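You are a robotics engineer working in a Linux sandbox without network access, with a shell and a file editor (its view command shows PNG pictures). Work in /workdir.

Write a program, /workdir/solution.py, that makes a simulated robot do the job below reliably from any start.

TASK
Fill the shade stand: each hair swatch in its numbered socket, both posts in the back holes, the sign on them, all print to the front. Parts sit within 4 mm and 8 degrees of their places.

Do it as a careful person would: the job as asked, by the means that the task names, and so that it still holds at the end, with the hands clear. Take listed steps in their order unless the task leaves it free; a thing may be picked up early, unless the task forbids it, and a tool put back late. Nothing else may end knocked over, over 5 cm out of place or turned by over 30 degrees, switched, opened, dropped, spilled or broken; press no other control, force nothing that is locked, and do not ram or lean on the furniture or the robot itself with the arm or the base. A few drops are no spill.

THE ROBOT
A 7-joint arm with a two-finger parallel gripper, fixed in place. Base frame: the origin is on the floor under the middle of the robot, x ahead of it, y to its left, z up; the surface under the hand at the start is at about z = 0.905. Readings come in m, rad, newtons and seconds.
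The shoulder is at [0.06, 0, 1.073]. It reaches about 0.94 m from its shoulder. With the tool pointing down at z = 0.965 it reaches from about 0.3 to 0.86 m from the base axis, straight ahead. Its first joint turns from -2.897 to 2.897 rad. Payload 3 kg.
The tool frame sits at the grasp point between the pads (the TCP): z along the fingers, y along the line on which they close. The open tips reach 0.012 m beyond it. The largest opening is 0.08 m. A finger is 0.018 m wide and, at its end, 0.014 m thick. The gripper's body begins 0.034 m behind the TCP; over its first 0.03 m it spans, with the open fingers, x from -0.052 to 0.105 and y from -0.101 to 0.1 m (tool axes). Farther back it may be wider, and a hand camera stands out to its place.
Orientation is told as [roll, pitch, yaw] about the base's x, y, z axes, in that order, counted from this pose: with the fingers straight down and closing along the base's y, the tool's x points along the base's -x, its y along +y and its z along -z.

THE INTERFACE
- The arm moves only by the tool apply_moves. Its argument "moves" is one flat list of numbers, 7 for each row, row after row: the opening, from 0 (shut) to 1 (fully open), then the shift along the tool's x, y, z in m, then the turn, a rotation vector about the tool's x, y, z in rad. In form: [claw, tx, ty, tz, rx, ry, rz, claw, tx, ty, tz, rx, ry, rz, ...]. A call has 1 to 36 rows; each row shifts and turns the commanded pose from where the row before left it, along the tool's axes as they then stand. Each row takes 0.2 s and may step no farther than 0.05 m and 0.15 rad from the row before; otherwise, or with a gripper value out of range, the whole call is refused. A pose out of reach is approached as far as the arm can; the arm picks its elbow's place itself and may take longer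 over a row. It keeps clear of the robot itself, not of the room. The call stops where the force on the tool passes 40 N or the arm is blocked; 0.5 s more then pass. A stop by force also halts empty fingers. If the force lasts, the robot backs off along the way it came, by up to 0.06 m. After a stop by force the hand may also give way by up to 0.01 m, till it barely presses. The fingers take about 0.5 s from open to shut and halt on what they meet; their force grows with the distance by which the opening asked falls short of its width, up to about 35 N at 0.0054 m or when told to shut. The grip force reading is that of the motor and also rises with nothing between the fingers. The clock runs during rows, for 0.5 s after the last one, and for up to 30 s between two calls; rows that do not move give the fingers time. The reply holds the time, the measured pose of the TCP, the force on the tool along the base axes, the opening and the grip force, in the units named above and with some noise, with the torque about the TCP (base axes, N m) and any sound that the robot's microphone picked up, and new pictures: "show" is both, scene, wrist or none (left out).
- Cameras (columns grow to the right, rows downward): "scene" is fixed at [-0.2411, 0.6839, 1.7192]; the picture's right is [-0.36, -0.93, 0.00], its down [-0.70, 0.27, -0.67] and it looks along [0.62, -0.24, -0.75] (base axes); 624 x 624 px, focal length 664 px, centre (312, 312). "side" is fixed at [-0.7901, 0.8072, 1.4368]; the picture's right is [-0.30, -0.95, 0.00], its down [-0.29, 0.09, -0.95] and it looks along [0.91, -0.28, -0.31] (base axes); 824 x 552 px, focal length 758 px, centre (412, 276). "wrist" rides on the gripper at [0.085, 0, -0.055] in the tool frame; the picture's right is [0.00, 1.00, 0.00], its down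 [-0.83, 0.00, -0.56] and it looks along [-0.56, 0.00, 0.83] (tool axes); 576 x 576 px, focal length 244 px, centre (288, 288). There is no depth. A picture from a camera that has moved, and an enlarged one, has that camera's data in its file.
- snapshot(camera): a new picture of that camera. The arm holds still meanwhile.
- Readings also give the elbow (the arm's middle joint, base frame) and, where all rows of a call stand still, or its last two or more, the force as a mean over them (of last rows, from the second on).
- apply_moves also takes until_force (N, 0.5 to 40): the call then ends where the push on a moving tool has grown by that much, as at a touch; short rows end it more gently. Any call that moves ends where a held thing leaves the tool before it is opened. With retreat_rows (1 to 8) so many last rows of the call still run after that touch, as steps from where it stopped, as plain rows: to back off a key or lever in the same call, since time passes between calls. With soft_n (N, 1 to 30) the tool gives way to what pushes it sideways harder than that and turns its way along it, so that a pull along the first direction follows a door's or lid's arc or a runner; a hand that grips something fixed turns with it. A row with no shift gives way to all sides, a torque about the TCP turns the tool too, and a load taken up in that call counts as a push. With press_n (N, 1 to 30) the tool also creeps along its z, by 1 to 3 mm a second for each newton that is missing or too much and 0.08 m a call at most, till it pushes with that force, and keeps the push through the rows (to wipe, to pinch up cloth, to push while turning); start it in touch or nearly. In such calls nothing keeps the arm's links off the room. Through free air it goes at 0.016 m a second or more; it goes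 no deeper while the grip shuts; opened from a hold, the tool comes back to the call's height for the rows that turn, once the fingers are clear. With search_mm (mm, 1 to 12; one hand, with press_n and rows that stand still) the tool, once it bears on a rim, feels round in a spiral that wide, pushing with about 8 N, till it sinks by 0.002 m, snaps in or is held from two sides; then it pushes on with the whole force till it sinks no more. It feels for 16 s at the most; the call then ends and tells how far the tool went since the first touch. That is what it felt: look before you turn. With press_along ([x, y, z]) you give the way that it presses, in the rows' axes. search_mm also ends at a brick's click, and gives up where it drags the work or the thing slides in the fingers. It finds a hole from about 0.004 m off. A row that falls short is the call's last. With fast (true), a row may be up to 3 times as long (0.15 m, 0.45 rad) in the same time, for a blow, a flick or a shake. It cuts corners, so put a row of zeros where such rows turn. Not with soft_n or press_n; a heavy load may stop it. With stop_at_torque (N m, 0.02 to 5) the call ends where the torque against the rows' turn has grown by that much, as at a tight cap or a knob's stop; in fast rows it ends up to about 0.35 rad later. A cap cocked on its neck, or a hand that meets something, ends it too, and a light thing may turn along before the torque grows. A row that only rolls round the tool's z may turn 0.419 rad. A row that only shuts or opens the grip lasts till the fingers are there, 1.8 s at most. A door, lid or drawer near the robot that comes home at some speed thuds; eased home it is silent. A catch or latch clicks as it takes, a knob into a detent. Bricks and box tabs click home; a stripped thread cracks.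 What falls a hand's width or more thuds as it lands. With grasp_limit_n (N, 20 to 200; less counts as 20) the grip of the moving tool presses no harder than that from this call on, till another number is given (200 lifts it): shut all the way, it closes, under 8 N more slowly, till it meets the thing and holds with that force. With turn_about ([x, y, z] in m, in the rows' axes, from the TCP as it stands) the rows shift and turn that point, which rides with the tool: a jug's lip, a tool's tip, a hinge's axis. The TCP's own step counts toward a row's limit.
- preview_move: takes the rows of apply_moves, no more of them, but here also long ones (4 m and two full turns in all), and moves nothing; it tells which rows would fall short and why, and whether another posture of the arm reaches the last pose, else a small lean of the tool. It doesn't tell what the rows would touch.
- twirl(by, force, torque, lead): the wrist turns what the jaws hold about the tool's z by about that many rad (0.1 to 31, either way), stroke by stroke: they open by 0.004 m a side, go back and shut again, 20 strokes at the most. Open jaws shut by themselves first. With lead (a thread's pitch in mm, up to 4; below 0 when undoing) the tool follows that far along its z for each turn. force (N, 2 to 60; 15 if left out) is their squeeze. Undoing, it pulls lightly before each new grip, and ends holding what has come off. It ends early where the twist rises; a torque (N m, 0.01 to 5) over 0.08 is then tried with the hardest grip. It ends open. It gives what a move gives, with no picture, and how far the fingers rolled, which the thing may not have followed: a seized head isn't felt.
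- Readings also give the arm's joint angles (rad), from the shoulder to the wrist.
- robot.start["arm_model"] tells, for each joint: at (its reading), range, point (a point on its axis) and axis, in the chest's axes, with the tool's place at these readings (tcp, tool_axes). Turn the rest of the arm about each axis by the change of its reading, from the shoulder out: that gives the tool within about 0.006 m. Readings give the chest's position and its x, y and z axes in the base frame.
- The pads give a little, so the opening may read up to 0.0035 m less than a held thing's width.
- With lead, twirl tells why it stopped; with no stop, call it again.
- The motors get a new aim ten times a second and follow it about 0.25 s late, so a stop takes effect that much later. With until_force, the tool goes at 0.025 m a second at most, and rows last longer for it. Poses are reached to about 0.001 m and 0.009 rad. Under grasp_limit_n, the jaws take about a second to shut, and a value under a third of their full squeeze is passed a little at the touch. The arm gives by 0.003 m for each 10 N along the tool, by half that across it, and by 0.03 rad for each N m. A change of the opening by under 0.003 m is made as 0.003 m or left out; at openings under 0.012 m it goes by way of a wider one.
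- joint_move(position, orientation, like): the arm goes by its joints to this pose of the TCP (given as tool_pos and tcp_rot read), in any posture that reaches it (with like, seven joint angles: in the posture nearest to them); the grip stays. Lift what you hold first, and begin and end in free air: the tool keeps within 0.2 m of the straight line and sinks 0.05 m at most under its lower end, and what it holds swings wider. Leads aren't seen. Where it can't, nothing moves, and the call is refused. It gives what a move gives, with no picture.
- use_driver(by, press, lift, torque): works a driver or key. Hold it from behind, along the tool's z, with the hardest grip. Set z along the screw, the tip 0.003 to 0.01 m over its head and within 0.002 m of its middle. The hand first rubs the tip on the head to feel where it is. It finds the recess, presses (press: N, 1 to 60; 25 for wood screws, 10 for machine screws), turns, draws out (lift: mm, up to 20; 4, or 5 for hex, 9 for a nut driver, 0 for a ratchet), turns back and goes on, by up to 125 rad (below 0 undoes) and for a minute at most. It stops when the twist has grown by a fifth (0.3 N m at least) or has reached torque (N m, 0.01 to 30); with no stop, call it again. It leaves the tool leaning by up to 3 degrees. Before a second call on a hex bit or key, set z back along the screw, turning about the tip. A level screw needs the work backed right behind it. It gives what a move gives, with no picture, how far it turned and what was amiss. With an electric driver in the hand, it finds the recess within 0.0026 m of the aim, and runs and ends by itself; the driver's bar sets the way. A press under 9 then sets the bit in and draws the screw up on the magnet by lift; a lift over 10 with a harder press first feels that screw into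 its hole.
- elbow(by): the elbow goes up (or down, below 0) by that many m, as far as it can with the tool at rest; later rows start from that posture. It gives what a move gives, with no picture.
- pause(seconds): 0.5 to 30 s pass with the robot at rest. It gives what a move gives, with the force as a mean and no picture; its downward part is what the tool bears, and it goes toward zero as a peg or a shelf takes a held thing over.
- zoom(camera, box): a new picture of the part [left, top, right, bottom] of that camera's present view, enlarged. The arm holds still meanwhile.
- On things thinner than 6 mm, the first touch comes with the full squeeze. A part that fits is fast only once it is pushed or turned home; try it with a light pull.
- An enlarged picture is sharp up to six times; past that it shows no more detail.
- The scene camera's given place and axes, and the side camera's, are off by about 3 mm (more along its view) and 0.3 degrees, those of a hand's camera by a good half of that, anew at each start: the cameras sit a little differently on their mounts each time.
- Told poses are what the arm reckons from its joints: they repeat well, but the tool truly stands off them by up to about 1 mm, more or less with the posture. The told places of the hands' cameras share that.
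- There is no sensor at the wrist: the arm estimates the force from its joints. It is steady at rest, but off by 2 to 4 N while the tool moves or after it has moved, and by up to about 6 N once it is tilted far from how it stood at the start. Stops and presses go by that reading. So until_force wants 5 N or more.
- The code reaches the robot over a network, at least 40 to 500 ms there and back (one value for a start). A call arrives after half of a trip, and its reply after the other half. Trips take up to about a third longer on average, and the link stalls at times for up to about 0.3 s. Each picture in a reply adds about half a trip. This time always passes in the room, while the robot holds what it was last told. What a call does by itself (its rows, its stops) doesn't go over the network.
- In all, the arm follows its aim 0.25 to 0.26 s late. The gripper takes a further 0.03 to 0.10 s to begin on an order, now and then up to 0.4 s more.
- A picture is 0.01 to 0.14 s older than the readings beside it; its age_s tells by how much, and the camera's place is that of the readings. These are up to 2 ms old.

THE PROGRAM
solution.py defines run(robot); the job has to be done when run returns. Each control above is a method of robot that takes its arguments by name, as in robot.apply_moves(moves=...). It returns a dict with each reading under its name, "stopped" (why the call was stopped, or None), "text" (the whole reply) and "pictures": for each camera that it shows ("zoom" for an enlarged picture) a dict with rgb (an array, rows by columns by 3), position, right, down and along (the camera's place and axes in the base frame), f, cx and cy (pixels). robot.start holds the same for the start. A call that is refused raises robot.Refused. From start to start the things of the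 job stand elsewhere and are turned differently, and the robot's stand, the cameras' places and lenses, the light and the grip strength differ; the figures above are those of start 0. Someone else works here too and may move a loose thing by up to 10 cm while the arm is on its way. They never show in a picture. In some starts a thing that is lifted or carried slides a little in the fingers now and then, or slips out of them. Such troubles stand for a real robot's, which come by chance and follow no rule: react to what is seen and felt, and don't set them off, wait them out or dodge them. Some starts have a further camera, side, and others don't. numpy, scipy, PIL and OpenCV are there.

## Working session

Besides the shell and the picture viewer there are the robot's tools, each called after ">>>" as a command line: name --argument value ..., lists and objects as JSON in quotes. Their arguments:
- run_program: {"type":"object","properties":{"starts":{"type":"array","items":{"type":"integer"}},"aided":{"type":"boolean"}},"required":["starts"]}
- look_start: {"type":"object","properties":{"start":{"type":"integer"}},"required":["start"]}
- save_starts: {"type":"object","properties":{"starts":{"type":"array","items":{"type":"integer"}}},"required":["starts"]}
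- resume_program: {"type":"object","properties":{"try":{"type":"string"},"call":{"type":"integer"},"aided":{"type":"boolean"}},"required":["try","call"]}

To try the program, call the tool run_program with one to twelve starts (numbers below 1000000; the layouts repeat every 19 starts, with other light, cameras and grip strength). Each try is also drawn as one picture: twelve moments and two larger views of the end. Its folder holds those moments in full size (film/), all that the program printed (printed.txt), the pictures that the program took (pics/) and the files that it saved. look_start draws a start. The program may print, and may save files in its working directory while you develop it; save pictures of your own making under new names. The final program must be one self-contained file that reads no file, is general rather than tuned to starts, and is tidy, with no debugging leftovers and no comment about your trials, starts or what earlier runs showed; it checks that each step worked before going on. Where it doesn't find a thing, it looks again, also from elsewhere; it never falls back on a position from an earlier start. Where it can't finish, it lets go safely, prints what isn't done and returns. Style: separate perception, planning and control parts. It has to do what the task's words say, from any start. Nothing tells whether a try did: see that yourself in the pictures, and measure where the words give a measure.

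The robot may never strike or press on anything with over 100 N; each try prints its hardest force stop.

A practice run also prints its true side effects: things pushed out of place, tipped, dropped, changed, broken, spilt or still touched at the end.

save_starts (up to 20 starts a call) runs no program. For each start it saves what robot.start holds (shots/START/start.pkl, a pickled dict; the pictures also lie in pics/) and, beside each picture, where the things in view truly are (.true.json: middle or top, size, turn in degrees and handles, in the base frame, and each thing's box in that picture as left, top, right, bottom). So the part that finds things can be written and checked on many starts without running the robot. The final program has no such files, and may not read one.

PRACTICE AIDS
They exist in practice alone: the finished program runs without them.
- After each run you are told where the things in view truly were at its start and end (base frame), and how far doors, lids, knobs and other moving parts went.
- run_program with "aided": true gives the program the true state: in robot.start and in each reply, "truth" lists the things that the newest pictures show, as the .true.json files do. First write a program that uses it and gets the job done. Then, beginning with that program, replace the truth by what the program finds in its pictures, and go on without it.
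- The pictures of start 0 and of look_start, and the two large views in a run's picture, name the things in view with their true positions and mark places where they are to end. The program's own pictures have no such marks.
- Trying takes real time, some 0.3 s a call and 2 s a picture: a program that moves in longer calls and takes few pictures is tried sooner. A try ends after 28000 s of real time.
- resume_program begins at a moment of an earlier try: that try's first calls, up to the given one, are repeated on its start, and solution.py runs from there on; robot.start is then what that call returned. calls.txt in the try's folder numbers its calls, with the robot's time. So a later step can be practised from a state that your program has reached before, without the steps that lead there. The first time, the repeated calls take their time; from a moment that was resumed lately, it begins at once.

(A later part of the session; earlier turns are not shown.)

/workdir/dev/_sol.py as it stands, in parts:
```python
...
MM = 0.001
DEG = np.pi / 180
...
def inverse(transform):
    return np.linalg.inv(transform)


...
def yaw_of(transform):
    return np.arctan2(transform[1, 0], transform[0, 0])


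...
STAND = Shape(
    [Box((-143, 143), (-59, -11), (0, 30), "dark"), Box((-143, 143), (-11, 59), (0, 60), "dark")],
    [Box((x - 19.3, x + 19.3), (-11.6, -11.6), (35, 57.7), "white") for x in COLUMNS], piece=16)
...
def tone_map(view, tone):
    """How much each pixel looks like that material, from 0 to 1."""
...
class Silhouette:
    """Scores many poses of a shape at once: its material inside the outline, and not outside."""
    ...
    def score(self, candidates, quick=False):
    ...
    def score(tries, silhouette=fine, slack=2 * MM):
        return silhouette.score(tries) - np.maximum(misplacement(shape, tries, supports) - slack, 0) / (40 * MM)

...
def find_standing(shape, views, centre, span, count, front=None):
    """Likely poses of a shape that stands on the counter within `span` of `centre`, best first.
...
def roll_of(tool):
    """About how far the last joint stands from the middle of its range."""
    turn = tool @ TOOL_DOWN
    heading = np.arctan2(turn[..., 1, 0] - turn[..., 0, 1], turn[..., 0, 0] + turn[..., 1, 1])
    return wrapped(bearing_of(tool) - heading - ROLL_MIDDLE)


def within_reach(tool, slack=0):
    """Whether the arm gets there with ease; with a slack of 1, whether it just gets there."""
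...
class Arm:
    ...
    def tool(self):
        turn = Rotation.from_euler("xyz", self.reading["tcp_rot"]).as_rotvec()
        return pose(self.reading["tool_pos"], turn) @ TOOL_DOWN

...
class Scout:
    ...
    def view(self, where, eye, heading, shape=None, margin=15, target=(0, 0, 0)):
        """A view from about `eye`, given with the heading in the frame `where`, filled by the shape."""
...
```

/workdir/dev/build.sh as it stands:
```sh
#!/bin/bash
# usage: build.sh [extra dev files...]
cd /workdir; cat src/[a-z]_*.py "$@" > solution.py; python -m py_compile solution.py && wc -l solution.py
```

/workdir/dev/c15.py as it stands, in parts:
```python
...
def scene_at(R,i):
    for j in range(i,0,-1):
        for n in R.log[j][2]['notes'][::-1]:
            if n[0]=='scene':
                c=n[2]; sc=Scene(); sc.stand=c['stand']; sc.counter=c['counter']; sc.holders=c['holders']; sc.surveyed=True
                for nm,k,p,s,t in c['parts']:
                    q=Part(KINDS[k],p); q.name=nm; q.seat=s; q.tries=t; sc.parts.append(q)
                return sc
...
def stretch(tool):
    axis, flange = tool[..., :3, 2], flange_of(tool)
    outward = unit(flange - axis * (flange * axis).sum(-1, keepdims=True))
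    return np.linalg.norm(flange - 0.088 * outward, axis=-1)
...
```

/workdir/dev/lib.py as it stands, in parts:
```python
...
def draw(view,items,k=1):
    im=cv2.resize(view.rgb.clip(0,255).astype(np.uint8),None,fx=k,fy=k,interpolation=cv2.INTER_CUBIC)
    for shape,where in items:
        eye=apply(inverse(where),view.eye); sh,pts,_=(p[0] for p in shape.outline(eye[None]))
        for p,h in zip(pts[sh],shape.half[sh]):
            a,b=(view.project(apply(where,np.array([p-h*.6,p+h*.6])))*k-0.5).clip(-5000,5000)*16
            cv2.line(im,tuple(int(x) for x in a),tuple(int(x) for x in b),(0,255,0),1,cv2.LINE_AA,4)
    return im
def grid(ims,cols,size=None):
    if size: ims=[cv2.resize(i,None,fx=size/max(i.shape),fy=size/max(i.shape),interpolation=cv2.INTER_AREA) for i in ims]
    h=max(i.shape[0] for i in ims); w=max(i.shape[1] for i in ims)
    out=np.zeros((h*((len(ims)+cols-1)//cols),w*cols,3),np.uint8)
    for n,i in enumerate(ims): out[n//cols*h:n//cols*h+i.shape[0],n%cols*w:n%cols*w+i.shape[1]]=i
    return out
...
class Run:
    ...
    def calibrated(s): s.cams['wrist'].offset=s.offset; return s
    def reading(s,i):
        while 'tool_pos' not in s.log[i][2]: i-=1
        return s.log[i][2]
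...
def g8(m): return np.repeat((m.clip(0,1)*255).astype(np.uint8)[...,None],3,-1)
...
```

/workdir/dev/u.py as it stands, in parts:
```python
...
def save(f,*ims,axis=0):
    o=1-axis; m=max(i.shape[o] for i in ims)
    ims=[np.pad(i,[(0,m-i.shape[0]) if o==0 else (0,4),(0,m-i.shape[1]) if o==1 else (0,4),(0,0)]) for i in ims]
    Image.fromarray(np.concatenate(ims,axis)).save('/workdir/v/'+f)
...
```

```bash
cd /workdir; cat src/o_mover.py src/p_job.py; cat dev/hook.py dev/trace.py dev/drop.py dev/disturb.py; cat dev/lib.py
```

```text
class Mover:
    """Takes one part and sets it down elsewhere."""

    def __init__(self, arm, eyes, scene, scout):
        self.arm, self.eyes, self.scene, self.scout = arm, eyes, scene, scout

    def bring(self, part, goals):
        """Brings the part to one of the goals; whatever goes wrong, the hand ends empty."""
        if not self.scout.confirm(part):
            raise Setback("it is not where it was")
        transfer, had_fallen = self.approach(part, goals), not part.is_upright
        self.scout.glance_at(part)
        try:
            grip = self.take(part, transfer)
            try:
                self.put(part, grip, transfer.goal)
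            except Setback:
                self.put_aside(part, grip)
                raise
        except Setback:
            part.failed_takes.append(transfer.take)
            raise
        if part.is_upright:
            self.scout.glance_at(part)
            if had_fallen and part.kind is SWATCH:
                self.scout.read_front(part)

    def drag(self, part, touch, shift):
        """Draws a lying part along the counter under the tips of the shut fingers."""
        arm, before = self.arm, apply(part.pose, part.shape.centre)
        if not self.scout.confirm(part):
            raise Setback("it is not where it was")
        touch = moved(touch, apply(part.pose, part.shape.centre) - before)
        arm.set_opening(0)
        if not self.scout.go(raised(touch, 40 * MM), 8 * MM, further=[touch, moved(touch, shift)]):
            raise Setback("the arm cannot get at it")
        arm.follow([raised(touch, -5 * MM)], CREEP, until_force=6)
        on_it = near(arm.tool, touch, 7 * MM, 0.05)
        if on_it:
            arm.press_down(7, shift)
            part.pose = part.last_seen = dragged_pose(Drag(part, touch, (arm.tool - touch)[:3, 3] * (1, 1, 0)))
        arm.follow([raised(arm.tool, 40 * MM)], CARRY / 2)
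        if not on_it or not self.scout.confirm(part):
            raise Setback("it did not follow the fingers")

    def approach(self, part, goals):
        for transfer in itertools.islice(transfers(self.scene, part, goals), 10):
            self.arm.opening = transfer.opening
            if self.scout.go(approach_of(transfer.take), 8 * MM, further=[transfer.take] + transfer.way):
                return transfer
            part.failed_takes.append(transfer.take)
        raise Setback("the arm cannot get at it")

    def take(self, part, transfer):
        """Grips the part; returns the grip as it came about."""
        arm, planned = self.arm, transfer.grip
        reached = (arm.follow([transfer.take], 5 * MM, within=0.8 * MM, until_force=9)
                   or near(arm.tool, transfer.take, 2.5 * MM, 0.03))
        if reached:
            arm.set_opening(0)
        if not reached or not self.holds(planned):
            self.back_off(transfer.opening)
            raise Setback("the fingers did not close on it" if reached else "the fingers met something")
        held = inverse(arm.tool) @ transfer.take @ planned.held
        doubt = 1 if part.is_upright else 3
        part.pose = None
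        return Grip(moved(held, (planned.held - held)[1, 3] * Y), planned.width, doubt)

    def holds(self, grip):
        return self.arm.opening == 0 and 0.75 * grip.width - MM < self.arm.width < grip.width + 3 * MM

    def back_off(self, opening):
        self.arm.set_opening(opening)
        self.arm.follow([approach_of(self.arm.tool)], CARRY / 2)

    def move(self, part, grip, waypoints, step, **guard):
        """Moves with the part in hand; tells whether nothing was in the way."""
        arrived = self.arm.follow(waypoints, step, **guard)
        part.last_seen = self.arm.tool @ grip.held
        if not self.holds(grip):
            raise Setback("it slipped out of the fingers")
        return arrived

    def put(self, part, grip, goal):
        arm, scene = self.arm, self.scene
        way = carrying_route(part, grip, arm.tool, goal, scene.solid())
        if not way:
            raise Setback("there is no way to carry it")
        if not self.move(part, grip, way[:1], CARRY / 2):
            raise Setback("it could not be lifted")
        arm.raise_elbow()
        if not self.move(part, grip, way[1:-1], CARRY):
            raise Setback("the hand was stopped while carrying it")
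        shape, where = scene.fixture_under(part, goal.pose)
        if shape:
            self.scout.glance(shape, where, also=[(part.shape, part.last_seen)])
        if goal.depth:
            self.insert(part, grip, goal)
        else:
            self.move(part, grip, [way[-1]], CREEP, within=0.7 * MM, until_force=7)
        self.release(part, grip, goal.pose)

    def put_aside(self, part, grip):
        """Gets rid of a part that is still in the hand: into a holder, or else onto what is below."""
        arm, solid = self.arm, self.scene.solid()
        goals = (goal for goal in slot_goals(self.scene, part) if carrying_route(part, grip, arm.tool, goal, solid))
        for goal in itertools.islice(goals, 2) if self.holds(grip) else ():
            with contextlib.suppress(Setback):
                return self.put(part, grip, goal)
            if not self.holds(grip):
                break
        if arm.width > 5 * MM:
            arm.follow([raised(arm.tool, TABLE_Z - arm.tool[2, 3])], CREEP, until_force=6)
            part.last_seen = arm.tool @ grip.held
        self.back_off(grip.width + 16 * MM)

    def release(self, part, grip, where):
        own, solid = Solid([(part.shape, self.arm.tool @ grip.held)]), self.scene.solid()
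        self.back_off(best_openings(self.arm.tool[None], np.array([True]), grip.width, own, solid)[0][0])
        part.pose = part.last_seen = where

    def insert(self, part, grip, goal):
        """Lowers the part into or onto its seat till it bears on the bottom."""
        for _ in range(3):
            put = grip.tool_for(goal.pose)
            if self.move(part, grip, [raised(put, goal.depth + 10 * MM)], CREEP, until_force=10):
                put = self.aim(part, grip, goal)
                self.move(part, grip, [raised(put, goal.depth + 3 * MM)], CREEP / 2, within=0.7 * MM, until_force=10)
                self.move(part, grip, [raised(put, -3 * MM)], CREEP / 2, until_force=15)
                left = self.arm.press_down(14) - put[2, 3]
                if left > goal.depth / 2:
                    left = self.arm.press_down(14, search_mm=3) - put[2, 3]
                if self.holds(grip) and abs(left) < 2.5 * MM:
                    return
            self.feel_slide(part, grip, goal)
        raise Setback("it would not go in")

    def aim(self, part, grip, goal):
        """The tool's pose for the goal, from a look at how the part sits in the fingers."""
        tool, loose = self.arm.tool, 0.6 * grip.doubt
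        view = self.eyes.look(apply(tool @ grip.held, part.shape.corners), 25)
        match = fit(part.shape, tool @ grip.held, [view], (loose, 0.5, loose, 0.5, loose, 0.5),
                    (0.5 + grip.doubt, 0.5 + grip.doubt / 2, 1), self.scene.things(), about=tool)
        return goal.pose @ inverse(match.pose) @ tool if match.share > 0.6 else grip.tool_for(goal.pose)

    def feel_slide(self, part, grip, goal):
        """Sets the part on the rim beside its seat, to learn how far it has slid in the fingers."""
        arm = self.arm
        rim = raised(grip.tool_for(goal.pose @ pose(13 * MM * X)), goal.depth)
        height = rim[2, 3] + 30 * MM
        self.move(part, grip, [raised(tool, max(height - tool[2, 3], 0)) for tool in (arm.tool, rim)], CREEP)
        if not self.move(part, grip, [raised(rim, -8 * MM)], CREEP / 2, until_force=8):
            grip.held = inverse(rim) @ raised(rim @ grip.held, rim[2, 3] - arm.tool[2, 3])
        self.move(part, grip, [raised(arm.tool, 14 * MM)], CREEP)


class Job:
    """Decides what to do next, till all parts are home or nothing more can be done."""

    TRIES = 10

    def __init__(self, robot):
        self.arm, self.scene = Arm(robot), Scene()
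        eyes = Eyes(self.arm)
        self.scout = Scout(self.arm, eyes, self.scene)
        self.mover = Mover(self.arm, eyes, self.scene, self.scout)
        self.rest = self.arm.tool

    def run(self):
        try:
            self.scout.survey()
            self.complete(SWATCH)
            self.complete(SWATCH, POST)
            if sum(map(self.scene.is_home, self.scene.of_kind(POST))) == len(POST_HOLES):
                self.complete(SWATCH, POST, SIGN)
        except Setback as setback:
            print(f"Stopped: {setback}.")
        with contextlib.suppress(Setback):
            self.withdraw()
        self.report()

    def complete(self, *kinds):
        """Brings all parts of these kinds home, as an inspection confirms."""
        for _ in range(4):
            while self.step(self.open_parts(kinds)):
                pass
            try:
                self.scout.inspect()
            except Setback as setback:
                print(f"Inspection: {setback}.")
            for part in self.scene.of_kind(*kinds):
                if part.pose is None and part.tries < self.TRIES:
                    part.tries += self.TRIES // 2
                    self.search(part)
            if not self.open_parts(kinds):
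                return

    def open_parts(self, kinds):
        return [part for part in self.scene.of_kind(*kinds)
                if part.pose is not None and part.tries < self.TRIES and not self.scene.is_home(part)]

    def step(self, parts):
        """Makes the next move; tells whether there was one."""
        move = next_move(self.scene, parts)
        if move:
            move.part.tries += 1
            try:
                (self.mover.drag if isinstance(move, Drag) else self.mover.bring)(*move)
            except Setback as setback:
                print(f"{move.part.name}: {setback}; looking again.")
                self.search(move.part)
        return bool(move)

    def search(self, part):
        try:
            self.scout.relocate(part)
        except Setback as setback:
            print(f"Search for {part.name}: {setback}.")

    def withdraw(self):
        """Takes the hand clear of everything, back to where it began."""
        if self.scene.stand is None or not self.scout.go(self.rest):
            self.arm.follow([raised(self.arm.tool, max(self.rest[2, 3] - self.arm.tool[2, 3], 0))], CARRY)

    def report(self):
        scene = self.scene
        undone = [f"{part.name} is not in its place" for part in scene.parts
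                  if part.seat is None or not scene.is_home(part)]
        undone += [f"{count - len(scene.of_kind(kind))} x {kind.name} not found"
                   for kind, count in ((SWATCH, len(SOCKETS)), (POST, len(POST_HOLES)), (SIGN, 1))
                   if len(scene.of_kind(kind)) < count]
        print("Not done: " + "; ".join(undone) + "." if undone else "The stand is filled.")


def run(robot):
    Job(robot).run()


# ---- development recorder ----
import pickle as _pk, time as _tm, sys as _sys
class _Rec:
    def __init__(s, robot):
        s._r = robot; s.start = robot.start; s.Refused = robot.Refused; s.log = []; s._add('start', {}, robot.start)
    def _add(s, name, kw, r):
        d = {k: v for k, v in r.items() if k != 'pictures'}
        d['pictures'] = {c: {k: v for k, v in p.items() if k != 'rgb'} for c, p in r.get('pictures', {}).items()}
        f = _sys._getframe(2); who = []
        while f and f.f_code.co_name not in ('run', '<module>'):
            who.append(f.f_code.co_name); f = f.f_back
        d['who'] = who[::-1]; d['notes'] = list(_NOTES); _NOTES.clear()
        s.log.append((name, kw, d))
        if 'truth' in r: _TRUTH[:] = r['truth']
    def __getattr__(s, name):
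        f = getattr(s._r, name)
        def g(**kw):
            if _BEFORE: kw = _BEFORE[0](s, name, kw) or kw
            r = f(**kw); s._add(name, kw, r); return r
        return g
_TRUTH = []; _NOTES = []; _BEFORE = []
def _wrap(name, show):
    old = globals()[name]
    def new(*a, **k):
        out = old(*a, **k); _NOTES.append((name, _sys._getframe(1).f_code.co_name, show(a, k, out))); return out
    globals()[name] = new
_wrap('fit', lambda a, k, o: (a[1].copy(), o[0].copy(), o[1], {id(SWATCH.shape):'swatch',id(POST.shape):'post',id(SIGN.shape):'sign',id(HOLDER):'holder',id(STAND):'stand'}.get(id(a[0])), o[2], o[3]))
_wrap('calibrate', lambda a, k, o: (a[0].offset.copy(), o[0].copy(), o[1], o[2]))
_wrap('match_numbers', lambda a, k, o: [(int(i), int(j), round(float(l), 2)) for i, j, l in o])
_run = run
def run(robot):
    rec = _Rec(robot); globals()['_REC'] = rec; t0 = _tm.process_time()
    try:
        _run(rec)
    finally:
        rec.log.append(('end', {}, dict(notes=list(_NOTES), who=[], pictures={})))
        _pk.dump(rec.log, open('log.pkl', 'wb')); print('cpu', round(_tm.process_time() - t0, 1), 'calls', len(rec.log))


# ---- trace of recoveries ----
_colours = 'black brown red orange gold cream grey pink purple blue teal green'.split()
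def _truth_of(scene, part):
    name = _colours[int(part.name.split()[1]) - 1] + ' hair swatch' if part.kind is SWATCH else 'gold sign post' if part.kind is POST else 'black shade sign'
    for l in _REC.log[::-1][:60]:
        ts = [t for t in l[2].get('truth', []) if t['name'] == name]
        known = [apply(p.pose, p.shape.centre) for p in scene.parts if p.pose is not None and p is not part]
        ts = [t for t in ts if min(np.linalg.norm(k - t['centre']) for k in known) > 0.006]
        if ts: return min(ts, key=lambda t: np.linalg.norm(np.array(t['centre'][:2]) - part.last_seen[:2, 3]))
def _where(scene, part):
    t = _truth_of(scene, part); s = 'lost' if part.pose is None else f"{(apply(inverse(scene.counter) @ part.pose, part.shape.centre) / MM).round()} tilt {np.arccos(part.pose[2, 2]) / DEG:.0f}"
    if t: s += f" true {(apply(inverse(scene.counter), np.array(t['centre'])) / MM).round()} {t['tilt']}"
    return s
_reloc = Scout.relocate
def _new_reloc(self, part):
    a = len(_REC.log); _reloc(self, part); part._watch = True
    print('  ', a, len(_REC.log), 'found', part.name, _where(self.scene, part))
Scout.relocate = _new_reloc
_next = next_move
def next_move(scene, parts):
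    t0 = _tm.process_time(); m = _next(scene, parts); dt = _tm.process_time() - t0
    _NOTES.append(('scene', 'next_move', dict(stand=scene.stand, counter=scene.counter, holders=list(scene.holders), parts=[(p.name, p.kind.name, p.pose, p.seat, p.tries) for p in scene.parts])))
    if m and (getattr(m.part, '_watch', 0) or m.part.makes_way_for):
        what = f"drag {((m.shift @ scene.counter[:3, :3]) / MM).round()}" if isinstance(m, Drag) else 'lay' if m.goals[0].depth == 0 else 'home' if near(m.goals[0].pose, scene.stand @ pose(m.part.seat), MM, 0.01) else 'slot'
        print('  ', len(_REC.log), m.part.name, what, f'{dt:.0f}s')
    if not m and parts: print('  ', len(_REC.log), 'no move for', [p.name for p in parts], f'{dt:.0f}s')
    return m


# ---- forced drops ----
_rng = np.random.default_rng(); _DROP = {}
_put = Mover.put
def _uvz(self, p): return (apply(inverse(self.scene.counter), p) / MM).round()
def _new_put(self, part, grip, goal):
    n = _DROP.setdefault(('n', id(part)), 0); _DROP['n', id(part)] += 1
    if _want(part, n):
        way = carrying_route(part, grip, self.arm.tool, goal, self.scene.solid())
        path = subdivide([self.arm.tool] + way[:-1] + [raised(way[-1], goal.depth + 10 * MM)], 15 * MM, 0.1)
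        k = int(_rng.integers(2, len(path)))
        if k > 30: self.arm.follow(path[1:k - 20], CARRY); path = [self.arm.tool] + path[k - 20:]; k = 21
        rows = np.array(self.arm.rows(path[:k + 1])).reshape(-1, 7); rows[-1, 0] = (grip.width + 5 * MM) / 0.08
        rows = np.r_[rows, [[rows[-1, 0], 0, 0, 0, 0, 0, 0]] * 3]
        self.arm.reading = self.arm.robot.apply_moves(moves=rows.ravel().tolist())
        _NOTES.append(('dropped', part.name, (self.arm.tool @ grip.held).copy()))
        part.last_seen = self.arm.tool @ grip.held
        print(len(_REC.log), 'DROP', part.name, _uvz(self, part.last_seen[:3, 3]))
        self.arm.robot.pause(seconds=1.0)
        self.arm.follow([raised(self.arm.tool, 25 * MM)]); self.arm.set_opening(0)
        raise Setback("it slipped out of the fingers")
    return _put(self, part, grip, goal)
Mover.put = _new_put
def _want(part, n):
    return n == 0 and part.kind is not SIGN and _rng.random() < (0.25 if part.kind is POST else 0.17)


# ---- faked disturbances ----
_rng2 = np.random.default_rng(); _N = [0]
_events = dict(zip(_rng2.choice(np.arange(1, 17), 4, replace=False).tolist(), ['stand', 'holder', 'sign', 'holder']))
_next2 = next_move
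def next_move(scene, parts):
    _N[0] += 1; what = _events.get(_N[0])
    if what:
        for _ in range(200):
            a = _rng2.uniform(0, 6.28); r = _rng2.uniform(0.01, 0.1); step = pose((r * np.cos(a), r * np.sin(a), 0), _rng2.normal() * 0.15 * Z)
            k = int(_rng2.integers(2)); sign = scene.of_kind(SIGN)[0]
            shape, old = (STAND, scene.stand) if what == 'stand' else (HOLDER, scene.holders[k]) if what == 'holder' else (SIGN.shape, sign.pose)
            new = old @ step
            others = [t for t in scene.fixtures() + [(SIGN.shape, sign.pose)] if t[1] is not old]
            if Solid([(shape, new)]).clearance(Solid(others)) > 5 * MM: break
        for p in scene.parts:
            if p.pose is not None and (p is sign if what == 'sign' else scene.fixture_under(p, p.pose)[1] is old): p.pose = p.last_seen = new @ inverse(old) @ p.pose
        if what == 'stand': scene.stand = new
        if what == 'holder': scene.holders[k] = new
        print(len(_REC.log), 'MOVED', what, k, (step[:2, 3] / MM).round(), round(yaw_of(step) / DEG))
    return _next2(scene, parts)
_take = Mover.take
def _new_take(self, part, transfer):
    grip = _take(self, part, transfer)
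    if _rng2.random() < 0.3:
        d = _rng2.uniform(2, 14) * MM; tool = self.arm.tool
        grip.held = inverse(tool) @ raised(tool @ grip.held, d); print(len(_REC.log), 'SLID', part.name, round(d / MM, 1))
    return grip
Mover.take = _new_take
import sys,pickle,glob,json,time
sys.path.insert(0,'/workdir/dev')
_src=''.join(open(f).read() for f in sorted(glob.glob('/workdir/src/[a-z]_*.py')))
open('/workdir/dev/_sol.py','w').write(_src)
from _sol import *
import _sol as S
from u import L,LP,save
from PIL import Image
np.set_printoptions(precision=3,suppress=True,linewidth=170)
def vortho(view,where,ax,ur,vr,res,grid=10,gamma=1.0,w=0):
    us=np.arange(ur[0],ur[1],res); vs=np.arange(vr[1],vr[0],-res)
    U,V=np.eye(3)[ax[0]],np.eye(3)[ax[1]]; W=np.eye(3)[3-ax[0]-ax[1]]
    P=(us[None,:,None]*U+vs[:,None,None]*V+w*W)*MM
    q=view.project(apply(where,P)).astype(np.float32)-0.5
    im=cv2.remap(view.rgb,q[...,0],q[...,1],cv2.INTER_CUBIC).clip(0,255)
    im=(255*(im/255.)**gamma).astype(np.uint8)
    if grid:
        for u in np.arange(np.ceil(ur[0]/grid)*grid,ur[1],grid):
            x=int(round((u-ur[0])/res)); im[::4,min(x,im.shape[1]-1)]=(0,255,255); cv2.putText(im,f'{u:.0f}',(x+2,12),0,0.35,(255,255,0))
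        for v in np.arange(np.ceil(vr[0]/grid)*grid,vr[1],grid):
            y=int(round((vr[1]-v)/res)); im[min(y,im.shape[0]-1),::4]=(0,255,255); cv2.putText(im,f'{v:.0f}',(2,y-2),0,0.35,(255,255,0))
    return im
def draw(view,items,k=1):
    im=cv2.resize(view.rgb.clip(0,255).astype(np.uint8),None,fx=k,fy=k,interpolation=cv2.INTER_CUBIC)
    for shape,where in items:
        eye=apply(inverse(where),view.eye); sh,pts,_=(p[0] for p in shape.outline(eye[None]))
        for p,h in zip(pts[sh],shape.half[sh]):
            a,b=(view.project(apply(where,np.array([p-h*.6,p+h*.6])))*k-0.5).clip(-5000,5000)*16
            cv2.line(im,tuple(int(x) for x in a),tuple(int(x) for x in b),(0,255,0),1,cv2.LINE_AA,4)
    return im
def grid(ims,cols,size=None):
    if size: ims=[cv2.resize(i,None,fx=size/max(i.shape),fy=size/max(i.shape),interpolation=cv2.INTER_AREA) for i in ims]
    h=max(i.shape[0] for i in ims); w=max(i.shape[1] for i in ims)
    out=np.zeros((h*((len(ims)+cols-1)//cols),w*cols,3),np.uint8)
    for n,i in enumerate(ims): out[n//cols*h:n//cols*h+i.shape[0],n%cols*w:n%cols*w+i.shape[1]]=i
    return out
def load_keep(f):
    k=pickle.load(open(f,'rb')); cam=Camera(); cam.offset=k['offset']; V={}
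    for tag,val in k.items():
        if isinstance(val,tuple) and len(val)==6:
            rgb,f_,mid,told,tool,width=val
            v=View(dict(rgb=rgb,f=f_,cx=mid[0],cy=mid[1],right=told[:3,0],down=told[:3,1],along=told[:3,2],position=told[:3,3]),cam,(hand_shape(width),tool)); V[tag]=v
    colour_features(V['top'])
    return k,V
def u8(v): return v.rgb.clip(0,255).astype(np.uint8)
import os
class Run:
    def __init__(s,d):
        if not d.startswith('/'): d=sorted(glob.glob(f'/workdir/runs/{d}'))[-1]
        s.d=d; s.log=pickle.load(open(d+'/log.pkl','rb')); s.cams={c:Camera() for c in s.log[0][2]['pictures']}
        fs=sorted(glob.glob(d+'/pics/*.png'),key=lambda f:(int(os.path.basename(f).split('_')[0]),f)); s.files={}
        for i,l in enumerate(s.log):
            for c in sorted(l[2]['pictures']):
                if fs: s.files[i,c]=fs.pop(0)
        s.mount=None; s.first={c:s.view(0,c) for c in s.cams}; s.mount=inverse(s.tool(0))@s.first['wrist'].told
        for v in s.first.values(): colour_features(v)
        s.shots=[i for i,l in enumerate(s.log) if l[0] in('zoom','snapshot')]
        s.stand=s.offset=None
        for l in s.log:
            for n in l[2]['notes']:
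                if n[0]=='calibrate' and s.stand is None: s.offset,s.stand=n[2][:2]
    def calibrated(s): s.cams['wrist'].offset=s.offset; return s
    def reading(s,i):
        while 'tool_pos' not in s.log[i][2]: i-=1
        return s.log[i][2]
    def tool(s,i):
        r=s.reading(i); return pose(r['tool_pos'],Rotation.from_euler('xyz',r['tcp_rot']).as_rotvec())@TOOL_DOWN
    def truth(s,i):
        while 'truth' not in s.log[i][2]: i-=1
        return s.log[i][2]['truth']
    def picture(s,i,key):
        p=dict(s.log[i][2]['pictures'][key]); p['rgb']=np.array(Image.open(s.files[i,key]).convert('RGB')); return p
    def view(s,i,key=None):
        name,kw,r=s.log[i]; cam=key or kw['camera']; key=key or list(r['pictures'])[0]
        v=View(s.picture(i,key),s.cams[cam])
        v.hand=(hand_shape(s.reading(i)['width']),v.told@inverse(s.mount) if cam=='wrist' and s.mount is not None else s.tool(i))
        return v
def tpose(t,z): return pose(t['centre'][:2]+[z],(0,0,t['yaw']*DEG))
def true_holders(T):
    T={t['name']:t for t in T}
    return [tpose(T[n],0.905)@pose((du,0.044,0)) for n,du in (('green hair swatch',0.022),('black hair swatch',-0.022))]
def g8(m): return np.repeat((m.clip(0,1)*255).astype(np.uint8)[...,None],3,-1)
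def draw_edges(view,shape,where,blockers=(),k=1,crop=None,reach=1.5):
    e=Edges(view,shape,where,reach*MM,blockers); im=cv2.resize(u8(view),None,fx=k,fy=k,interpolation=cv2.INTER_CUBIC)
    if e.expected:
        ok=(np.abs(e.misfit(where))<np.hypot(0.8/e.scale,0.35*MM))&(e.weights>0.1)
        for p,q,o in zip(view.project(apply(where,e.points)),e.pixels,ok):
            cv2.circle(im,tuple(int(x) for x in (p*k-0.5)*16),24,(0,255,0) if o else (255,0,0),-1,cv2.LINE_AA,4)
            if not o: cv2.circle(im,tuple(int(x) for x in (q*k-0.5)*16),16,(0,255,255),-1,cv2.LINE_AA,4)
    if crop is not None:
        p=view.project(apply(where,shape.corners))*k; a=np.maximum(p.min(0)-crop,0).astype(int); b=(p.max(0)+crop).astype(int); im=im[a[1]:b[1],a[0]:b[0]]
    return im
```

```bash
cd /workdir/dev; ./build.sh; cat tl.py; cat ed.py; ls /workdir/runs | tail -12
```

```text
1946 solution.py
"""timeline of a run: tl.py RUN [from to]"""
from lib import *
def main():
    R=Run(sys.argv[1]); a,b=(int(x) for x in sys.argv[2:4]) if len(sys.argv)>2 else (0,10**6); st=R.stand if R.stand is not None else np.eye(4)
    for i,(name,kw,r) in enumerate(R.log):
        if not a<=i<=b: continue
        for n in r['notes']:
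            if n[0]=='fit' and n[1]=='attempt': pass
            elif n[0]=='fit':
                D=inverse(n[2][0])@n[2][1]; print('      fit',n[1],(D[:3,3]/MM).round(1),(turn_of(D)/DEG).round(1),round(n[2][2],2),'at',(apply(inverse(st),n[2][1][:3,3])/MM).round(1))
            elif n[0] not in('calibrate','scene'): print('     ',n)
        if name=='preview_move':
            if 'would fall short' in r: print(i,'preview',r['text'][:110])
            continue
        who='/'.join(w for w in r['who'] if w not in('send','follow','look','<genexpr>','<listcomp>','bring','complete','step','call','_new_put','_new_reloc','search'))
        if 'tool_pos' in r and name!='zoom':
            T=R.tool(i); ex={k:v for k,v in kw.items() if k not in('moves','press_along')}
            print(i,who,len(kw.get('moves',[]))//7,ex or '',(apply(inverse(st),T[:3,3])/MM).round(1),f"lean {lean_of(T)/DEG:.0f} w {r['width']*1000:.1f} F {np.linalg.norm(r['contact_force']):.0f}",(r['stopped'] or '')[:100])
        else: print(i,who,name)
if __name__=='__main__': main()
def sub(f,a,b,n=1):
    f='/workdir/src/'+f if not f.startswith('/') else f
    s=open(f).read(); assert s.count(a)>=1,(f,a); open(f,'w').write(s.replace(a,b) if n==0 else s.replace(a,b,n))
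def cut(f,a,b,new):
    f='/workdir/src/'+f if not f.startswith('/') else f
    s=open(f).read(); i=s.index(a); j=s.index(b,i+1) if b else len(s); open(f,'w').write(s[:i]+new+s[j:])
014_start5
014_start8
014_start9
015_start3
015_start7
016_start3
016_start7
017_start10
017_start12
017_start4
018_start0
018_start6
```

>>> run_program --starts '[19,20]' --aided false

```text
start 19: the program ran to its end; ended at 787 s after 491 calls; force stops 0; side effects: none; picture: runs/019_start19/film.png
truly, at the start (base frame, m): black hair swatch middle [0.605, 0.218, 0.952], turned -45.0 degrees; brown hair swatch middle [0.186, 0.662, 0.952], turned -31.0 degrees; red hair swatch middle [0.637, 0.313, 0.952], turned -45.0 degrees; orange hair swatch middle [0.194, 0.762, 0.952], turned -31.0 degrees; gold hair swatch middle [0.11, 0.707, 0.952], turned -31.0 degrees; cream hair swatch middle [0.574, 0.249, 0.952], turned -45.0 degrees; grey hair swatch middle [0.232, 0.74, 0.952], turned -31.0 degrees; pink hair swatch middle [0.636, 0.187, 0.952], turned -45.0 degrees; purple hair swatch middle [0.224, 0.64, 0.952], turned -31.0 degrees; blue hair swatch middle [0.542, 0.281, 0.952], turned -45.0 degrees; teal hair swatch middle [0.668, 0.282, 0.952], turned -45.0 degrees; green hair swatch middle [0.148, 0.685, 0.952], turned -31.0 degrees; gold sign post middle [0.156, 0.785, 0.972], turned -31.0 degrees; gold sign post middle [0.7, 0.251, 0.972], turned -45.0 degrees; black shade sign middle [0.319, 0.477, 0.93], turned -40.0 degrees; wooden swatch holder middle [0.621, 0.266, 0.916], turned -45.0 degrees
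truly, at the end (base frame, m): black hair swatch middle [0.339, 0.572, 0.96], turned -45.0 degrees; brown hair swatch middle [0.371, 0.54, 0.96], turned -45.0 degrees; red hair swatch middle [0.404, 0.507, 0.96], turned -45.0 degrees; orange hair swatch middle [0.436, 0.475, 0.96], turned -45.0 degrees; gold hair swatch middle [0.469, 0.442, 0.96], turned -45.0 degrees; cream hair swatch middle [0.501, 0.41, 0.96], turned -44.0 degrees; grey hair swatch middle [0.372, 0.605, 0.99], turned -45.0 degrees; pink hair swatch middle [0.404, 0.573, 0.99], turned -45.0 degrees; purple hair swatch middle [0.437, 0.54, 0.99], turned -45.0 degrees; blue hair swatch middle [0.469, 0.508, 0.99], turned -45.0 degrees; teal hair swatch middle [0.502, 0.475, 0.99], turned -45.0 degrees; green hair swatch middle [0.535, 0.443, 0.99], turned -45.0 degrees; gold sign post middle [0.408, 0.619, 1.003], turned 45.0 degrees; gold sign post middle [0.549, 0.478, 1.003], turned 135.0 degrees; black shade sign middle [0.478, 0.549, 1.071], turned -45.0 degrees; wooden swatch holder middle [0.621, 0.266, 0.916], turned -45.0 degrees
The stand is filled.

start 20: the program ran to its end; ended at 924 s after 561 calls; force stops 0; side effects: none; picture: runs/019_start20/film.png
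truly, at the start (base frame, m): black hair swatch middle [0.613, 0.081, 0.952], turned -61.0 degrees; brown hair swatch middle [0.174, 0.519, 0.952], turned -46.0 degrees; red hair swatch middle [0.67, 0.164, 0.952], turned -61.0 degrees; orange hair swatch middle [0.208, 0.613, 0.952], turned -46.0 degrees; gold hair swatch middle [0.113, 0.582, 0.952], turned -46.0 degrees; cream hair swatch middle [0.591, 0.12, 0.952], turned -61.0 degrees; grey hair swatch middle [0.239, 0.581, 0.952], turned -46.0 degrees; pink hair swatch middle [0.634, 0.043, 0.952], turned -61.0 degrees; purple hair swatch middle [0.204, 0.487, 0.952], turned -46.0 degrees; blue hair swatch middle [0.57, 0.158, 0.952], turned -61.0 degrees; teal hair swatch middle [0.692, 0.125, 0.952], turned -61.0 degrees; green hair swatch middle [0.143, 0.551, 0.952], turned -46.0 degrees; gold sign post middle [0.178, 0.645, 0.972], turned -46.0 degrees; gold sign post middle [0.713, 0.087, 0.972], turned -61.0 degrees; black shade sign middle [0.411, 0.26, 0.93], turned -38.0 degrees; wooden swatch holder middle [0.191, 0.566, 0.916], turned -46.0 degrees
truly, at the end (base frame, m): black hair swatch middle [0.338, 0.431, 0.96], turned -45.0 degrees; brown hair swatch middle [0.371, 0.399, 0.96], turned -45.0 degrees; red hair swatch middle [0.403, 0.366, 0.96], turned -45.0 degrees; orange hair swatch middle [0.436, 0.333, 0.96], turned -45.0 degrees; gold hair swatch middle [0.468, 0.301, 0.96], turned -45.0 degrees; cream hair swatch middle [0.501, 0.269, 0.96], turned -45.0 degrees; grey hair swatch middle [0.371, 0.464, 0.99], turned -45.0 degrees; pink hair swatch middle [0.404, 0.432, 0.99], turned -45.0 degrees; purple hair swatch middle [0.437, 0.4, 0.99], turned -45.0 degrees; blue hair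 swatch middle [0.469, 0.367, 0.99], turned -45.0 degrees; teal hair swatch middle [0.502, 0.334, 0.99], turned -45.0 degrees; green hair swatch middle [0.534, 0.302, 0.99], turned -45.0 degrees; gold sign post middle [0.407, 0.479, 1.003], turned 135.0 degrees; gold sign post middle [0.549, 0.337, 1.003], turned 135.0 degrees; black shade sign middle [0.479, 0.408, 1.071], turned -45.0 degrees; wooden swatch holder middle [0.19, 0.565, 0.916], turned -47.0 degrees
truly, parts that move: first purple clip jaw turns from 0 (shut) to 28 (open) degrees: -0 at the start, -0 to -0 on the way, -0 at the end
swatch 4: it slipped out of the fingers; looking again.
The stand is filled.
```

```bash
cd /workdir; cp solution.py dev/solution_fallback1.py; cd dev; python tl.py 018_start0 150 178; cat ../runs/018_start0/printed.txt | head -40
```

```text
150 put/insert/move 1 {'until_force': 15} [-69.4 -34.5  83.8] lean 0 w 10.2 F 22 
151 put/insert/press_down 10 {'press_n': 14} [-69.4 -34.5  83.7] lean 0 w 10.2 F 14 
152 put/insert/press_down 1  [-69.3 -34.5  83.8] lean 0 w 10.2 F 9 
153 put/release/back_off/set_opening 1  [-69.  -34.5  83.7] lean 0 w 36.2 F 1 
154 put/release/back_off 5  [-68.9 -35.2 122. ] lean 0 w 36.2 F 3 
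155 put/release/back_off 1  [-69.4 -33.9 125.4] lean 0 w 36.2 F 3 
156 glance_at/glance snapshot
      fit glance [0.2 0.  0. ] [-0.  -0.   0.3] 0.88 at [-68.8 -35.   14. ]
158 confirm/view/go 9  [240.5  23.2 151.4] lean 0 w 36.2 F 1 
159 confirm/view zoom
      fit match [-0.1 -0.1  0. ] [-0.  0.  0.] 0.2 at [306.4  75.1   5.6]
161 confirm/measure/views_of/view/go 18  [292.  111.7 234.2] lean 12 w 36.2 F 3 
162 confirm/measure/views_of/view zoom
164 confirm/measure/views_of/view/go 6  [307.4  39.2 214.2] lean 0 w 36.2 F 1 
165 confirm/measure/views_of/view zoom
167 confirm/measure/views_of/view/go 12  [301.6  45.9 215.8] lean 0 w 36.2 F 1 
168 confirm/measure/views_of/view zoom
170 confirm/measure/views_of/view/go 4  [234.1  94.9 198.1] lean 12 w 36.2 F 3 
171 confirm/measure/views_of/view zoom
173 relocate/go 2  [234.5  95.3 249.4] lean 12 w 36.2 F 3 
174 withdraw 6  [235.1  94.9 277.1] lean 12 w 36.2 F 1 
175  end
80 MOVED holder 1 [-28. -59.] -15
swatch 2: it is not where it was; looking again.
   95 134 found swatch 2 [-286.  -80.   47.] tilt 0 true [-287.  -80.   47.] 0
134 MOVED sign 1 [-61.   0.] -6
   134 swatch 2 home 0s
157 MOVED holder 0 [22. 80.] -6
swatch 3: it is not where it was; looking again.
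Search for swatch 3: no place to look from is in reach.
swatch 3: no place to look from is in reach; looking again.
Search for swatch 3: no place to look from is in reach.
swatch 3: no place to look from is in reach; looking again.
Search for swatch 3: no place to look from is in reach.
swatch 3: no place to look from is in reach; looking again.
Search for swatch 3: no place to look from is in reach.
swatch 3: no place to look from is in reach; looking again.
Search for swatch 3: no place to look from is in reach.
swatch 3: no place to look from is in reach; looking again.
Search for swatch 3: no place to look from is in reach.
swatch 3: no place to look from is in reach; looking again.
Search for swatch 3: no place to look from is in reach.
swatch 3: no place to look from is in reach; looking again.
Search for swatch 3: no place to look from is in reach.
swatch 3: no place to look from is in reach; looking again.
Search for swatch 3: no place to look from is in reach.
174 MOVED stand 1 [-27.  -3.] -11
swatch 3: no place to look from is in reach; looking again.
Search for swatch 3: no place to look from is in reach.
swatch 4: no place to look from is in reach; looking again.
Search for swatch 4: no place to look from is in reach.
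swatch 4: no place to look from is in reach; looking again.
Search for swatch 4: no place to look from is in reach.
swatch 4: no place to look from is in reach; looking again.
Search for swatch 4: no place to look from is in reach.
swatch 4: no place to look from is in reach; looking again.
Search for swatch 4: no place to look from is in reach.
swatch 4: no place to look from is in reach; looking again.
Search for swatch 4: no place to look from is in reach.
swatch 4: no place to look from is in reach; looking again.
Search for swatch 4: no place to look from is in reach.
swatch 4: no place to look from is in reach; looking again.
```

```bash
sleep 3; cd /workdir/dev; python tl.py 018_start6 478 540; head -50 ../runs/018_start6/printed.txt; cat c15.py
```

```text
478 put/insert/press_down 10 {'press_n': 14} [216.8 -30.3 108. ] lean 1 w 12.0 F 14 
479 put/insert/press_down 1  [216.9 -31.7 108.1] lean 1 w 12.0 F 5 
480 put/release/back_off/set_opening 1  [217.1 -31.8 106.6] lean 1 w 35.9 F 2 
481 put/release/back_off 5  [216.6 -32.2 148.8] lean 1 w 35.9 F 3 
482 glance_at/glance snapshot
      fit glance [0.4 0.1 0. ] [-0.1  0.1 -0.1] 0.95 at [297.5 -38.1   0. ]
484 confirm/view/go 26  [ 354.1 -125.4  151.8] lean 0 w 35.9 F 1 
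485 confirm/view zoom
      fit match [-0.5  0.4  0.3] [ 0.2 -0.   0. ] 0.93 at [376.3 -45.4   6.1]
487 approach/go 5  [376.3 -45.5 111.8] lean 0 w 35.9 F 3 
488 glance_at/glance snapshot
      fit glance [-0.5  0.1  0. ] [ 0.  -0.1 -0.2] 0.92 at [296.7 -38.5   0. ]
489 _new_take/take 9 {'until_force': 9} [375.8 -45.2  68. ] lean 0 w 35.9 F 3 
490 _new_take/take 1 {'until_force': 9} [376.6 -45.   70.3] lean 0 w 35.9 F 2 
491 _new_take/take 1 {'until_force': 9} [376.1 -45.1  68.9] lean 0 w 35.9 F 2 
492 _new_take/take/set_opening 1  [376.1 -45.2  69. ] lean 0 w 10.9 F 2 
493 put/move 16  [376.1 -46.4 229. ] lean 0 w 10.9 F 3 
494 put/raise_elbow 0 {'by': 0.2} [376.2 -46.2 228.9] lean 0 w 10.9 F 3 
495 put/move 24  [-91.3  57.3 228.2] lean 1 w 10.9 F 2 
496 put/glance snapshot
      fit glance [-0.   0.4  0. ] [-0.   0.  -0.4] 0.18 at [-21.3  49.5   0. ]
497 put_aside/put/move 1  [-90.5  58.3 237.2] lean 1 w 10.9 F 3 
498 put_aside/put/move 12  [-283.2  -23.6  234.1] lean 0 w 10.9 F 3 
499 put_aside/put/move 1  [-282.4  -22.3  237.2] lean 0 w 10.9 F 4 
500 put_aside/put/glance snapshot
      fit glance [-0.6  0.2  0.2] [-0.  -0.1  0. ] 0.97 at [-299.1  -70.3    0.2]
501 put_aside/put/insert/move 36 {'until_force': 10} [-284.1  -22.9   92.8] lean 0 w 10.9 F 2 
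502 put_aside/put/insert/move 1 {'until_force': 10} [-282.2  -22.9   94.8] lean 0 w 10.9 F 2 
503 put_aside/put/insert/aim zoom
      fit aim [0. 0. 0.] [-0.  0.  0.] 0.0 at [-282.3  -23.1   31.9]
504 put_aside/put/insert/move 4 {'until_force': 10} [-282.5  -22.6   88.6] lean 0 w 10.9 F 2 
505 put_aside/put/insert/move 1 {'until_force': 10} [-282.6  -22.8   87.5] lean 0 w 10.9 F 2 
506 put_aside/put/insert/move 12 {'until_force': 15} [-283.1  -21.7   69. ] lean 1 w 10.9 F 8 
507 put_aside/put/insert/move 1 {'until_force': 15} [-283.3  -21.8   68.8] lean 0 w 10.9 F 12 
508 put_aside/put/insert/move 1 {'until_force': 15} [-283.1  -21.8   68.8] lean 0 w 10.9 F 19 
509 put_aside/put/insert/press_down 10 {'press_n': 14} [-282.6  -22.4   68.8] lean 0 w 10.9 F 16 
510 put_aside/put/insert/press_down 1  [-281.6  -23.4   68.7] lean 1 w 10.9 F 5 
511 put_aside/put/release/back_off/set_opening 1  [-281.4  -23.5   68.6] lean 1 w 35.9 F 1 
512 put_aside/put/release/back_off 5  [-281.8  -24.3  108.3] lean 1 w 35.9 F 5 
513 put_aside/put/release/back_off 1  [-280.8  -22.6  110.3] lean 1 w 35.9 F 4 
515 relocate/go 5  [-281.7  -21.4  250.2] lean 1 w 35.9 F 3 
517 relocate/views_of/view/go 14  [-88.7  11.1 285.8] lean 0 w 35.9 F 3 
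518 relocate/views_of/view zoom
520 relocate/views_of/view/go 4  [ 50.7  17.3 287. ] lean 0 w 35.9 F 1 
521 relocate/views_of/view zoom
      fit match [-2.5  1.   0. ] [ 0.   0.  -0.5] 0.25 at [-23.9  50.    0. ]
523 relocate/view/go 6  [-140.7   18.8  315.1] lean 0 w 35.9 F 2 
524 relocate/view snapshot
526 relocate/view/go 4  [-19.9  24.3 316.8] lean 0 w 35.9 F 2 
527 relocate/view snapshot
529 relocate/view/go 4  [ 99.9  30.5 316.1] lean 0 w 35.9 F 3 
530 relocate/view snapshot
532 relocate/views_of/view/go 14  [ -6.4 146.9 285.6] lean 0 w 35.9 F 2 
533 relocate/views_of/view zoom
535 relocate/views_of/view/go 6  [ 95.7 145.4 284.9] lean 0 w 35.9 F 1 
536 relocate/views_of/view zoom
      fit match [-2.9  2.8  0. ] [ 0.   0.  -0.4] 0.15 at [ 16.5 286.1   0. ]
      fit match [-0.  -0.1  0. ] [ 0.   0.  -0.2] 0.15 at [ 16.6 286.    0. ]
538 relocate/views_of/view/go 8  [-174.6  145.2  270.2] lean 12 w 35.9 F 2 
539 relocate/views_of/view zoom
67 SLID swatch 1 6.3
132 SLID swatch 3 11.0
165 SLID swatch 4 13.5
217 MOVED sign 0 [ 22. -12.] 0
266 MOVED holder 1 [-36. -73.] -8
288 MOVED holder 1 [-43. -13.] 3
swatch 12: it is not where it was; looking again.
   305 346 found swatch 12 [-315. -118.   47.] tilt 0 true [-315. -118.   47.] 0
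   346 swatch 12 home 0s
401 SLID swatch 5 6.9
434 SLID swatch 11 6.8
483 MOVED stand 0 [-21.  49.] 3
swatch 8: something is not where it should be; looking again.
   514 566 found swatch 8 [-281.  -23.   47.] tilt 0 true [-281.  -23.   47.] 0
   566 swatch 8 home 0s
574 SLID swatch 8 11.6
swatch 8: something is not where it should be; looking again.
   601 653 found swatch 8 [-270. -113.   47.] tilt 0 true [-271. -113.   47.] 0
   653 swatch 8 home 0s
swatch 8: something is not where it should be; looking again.
   677 728 found swatch 8 [-283.  -23.   47.] tilt 0 true [-283.  -23.   47.] 0
   728 swatch 8 home 0s
swatch 8: something is not where it should be; looking again.
   754 807 found swatch 8 [-282.  -23.   47.] tilt 0 true [-283.  -23.   47.] 0
   807 swatch 8 home 0s
817 SLID swatch 8 11.2
swatch 8: something is not where it should be; looking again.
   844 898 found swatch 8 [-283.  -22.   47.] tilt 0 true [-283.  -22.   47.] 0
   898 swatch 8 home 0s
906 SLID swatch 8 12.2
swatch 8: something is not where it should be; looking again.
   933 983 found swatch 8 [-282.  -22.   47.] tilt 0 true [-283.  -22.   47.] 0
   983 swatch 8 home 0s
swatch 8: something is not where it should be; looking again.
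   1009 1061 found swatch 8 [-284.  -20.   47.] tilt 0 true [-284.  -20.   47.] 0
   1061 swatch 8 home 0s
swatch 8: something is not where it should be; looking again.
   1084 1135 found swatch 8 [-284.  -20.   47.] tilt 0 true [-284.  -20.   47.] 0
   1135 swatch 8 home 0s
swatch 8: something is not where it should be; looking again.
   1160 1211 found swatch 8 [-283.  -20.   47.] tilt 0 true [-283.  -19.   47.] 0
   1211 swatch 8 home 0s
swatch 8: something is not where it should be; looking again.
   1247 1298 found swatch 8 [-283.  -20.   47.] tilt 0 true [-284.  -20.   47.] 0
   1320 1457 found swatch 1 [-115.  -35.   56.] tilt 0 true [-116.  -34.   55.] 0
   1472 1679 found swatch 2 lost true [-69. -35.  55.] 0
   1694 1855 found swatch 3 [-23. -35.  56.] tilt 0 true [-22. -35.  55.] 0
   1870 2066 found swatch 7 lost true [-115.   13.   85.] 0
   2082 2190 found swatch 9 [-23.  11.  89.] tilt 4 true [-23.  11.  85.] 0
   2205 2382 found swatch 4 lost true [ 23. -35.  55.] 0
from lib import *
KINDS={'swatch':SWATCH,'post':POST,'sign':SIGN}
def scene_at(R,i):
    for j in range(i,0,-1):
        for n in R.log[j][2]['notes'][::-1]:
            if n[0]=='scene':
                c=n[2]; sc=Scene(); sc.stand=c['stand']; sc.counter=c['counter']; sc.holders=c['holders']; sc.surveyed=True
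                for nm,k,p,s,t in c['parts']:
                    q=Part(KINDS[k],p); q.name=nm; q.seat=s; q.tries=t; sc.parts.append(q)
                return sc
def rows_path(R,i):
    T=R.tool(i); out=[T]
    for r in np.array(R.log[i][1]['moves']).reshape(-1,7): T=T@pose(r[1:4],r[4:7]); out.append(T)
    return np.array(out)
def stretch(tool):
    axis, flange = tool[..., :3, 2], flange_of(tool)
    outward = unit(flange - axis * (flange * axis).sum(-1, keepdims=True))
    return np.linalg.norm(flange - 0.088 * outward, axis=-1)
if __name__=='__main__':
    R=Run('016_start3'); sc=scene_at(R,695); T=R.tool(693); solid=sc.solid(); w=R.reading(693)['width']
    print(w,[round(float(hand_gap(w,raised(T,h*MM),solid))/MM,1) for h in range(0,200,10)],within_reach(T),roll_of(T)/DEG)
    print([(p.name,round(float(hand_gap(w,raised(T,np.arange(0,200,10)[:,None]*MM*np.ones((1,1)))if 0 else np.array([raised(T,h*MM) for h in range(0,200,10)]),Solid([(p.shape,p.pose)])).min())/MM)) for p in sc.parts if p.pose is not None])
    R=Run('016_start7')
    print(R.log[0][2]['arm_model'])
    for i in (663,664,1110,1111):
        P=rows_path(R,i); print(i,'stretch',stretch(P),'\n  lean',(lean_of(P)/DEG).round(),'\n  roll',(roll_of(P)/DEG).round(), '\n  axis angle to flange',(np.arccos((unit(flange_of(P))*P[:,:3,2]).sum(1))/DEG).round())
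```

```bash
cd /workdir/dev; cat > d1.py <<'EOF'
from c15 import *
R=Run('018_start0'); T=R.tool(173); print('reach',within_reach(T),within_reach(T,1),stretch(T),roll_of(T)/DEG, R.reading(173)['joint angles'])
for i in (161,170): T=R.tool(i); print(i,stretch(T),R.reading(i)['joint angles'])
R=Run('018_start6').calibrated(); sc=scene_at(R,520)
views=[R.view(i) for i in (524,527,530)]
true=R.stand
gs=find_standing(STAND,views,sc.stand[:3,3],0.25,3,yaw_of(sc.stand))
for g in gs: print((inverse(true)@g)[:3,3]/MM, yaw_of(inverse(true)@g)/DEG)
fine=Silhouette(STAND,views,20*MM,5*MM); print('true score',fine.score(true[None]), fine.score(np.array(gs)))
save('a.png',grid([draw(v,[(STAND,true)]) for v in views]+[g8(tone_map(v,'dark')) for v in views],3))
EOF
python d1.py
```

```text
reach False False 0.708034509898837 -52.77035275425726 [0.623, 0.714, 0.052, 0.819, -0.239, 1.581, -1.698]
161 0.6971614611046424 [0.702, 0.682, -0.262, 0.969, 0.058, 1.319, 0.506]
170 0.6889724125910527 [0.614, 0.656, 0.051, 1.047, -0.239, 1.414, -1.665]
[ 20.478 286.808   0.   ] 54.074039694422616
[-34.913 283.786   0.   ] -55.62261870638783
[ -3.28  253.697   0.   ] 58.009885100241384
true score [0.454] [0.463 0.461 0.453]
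```

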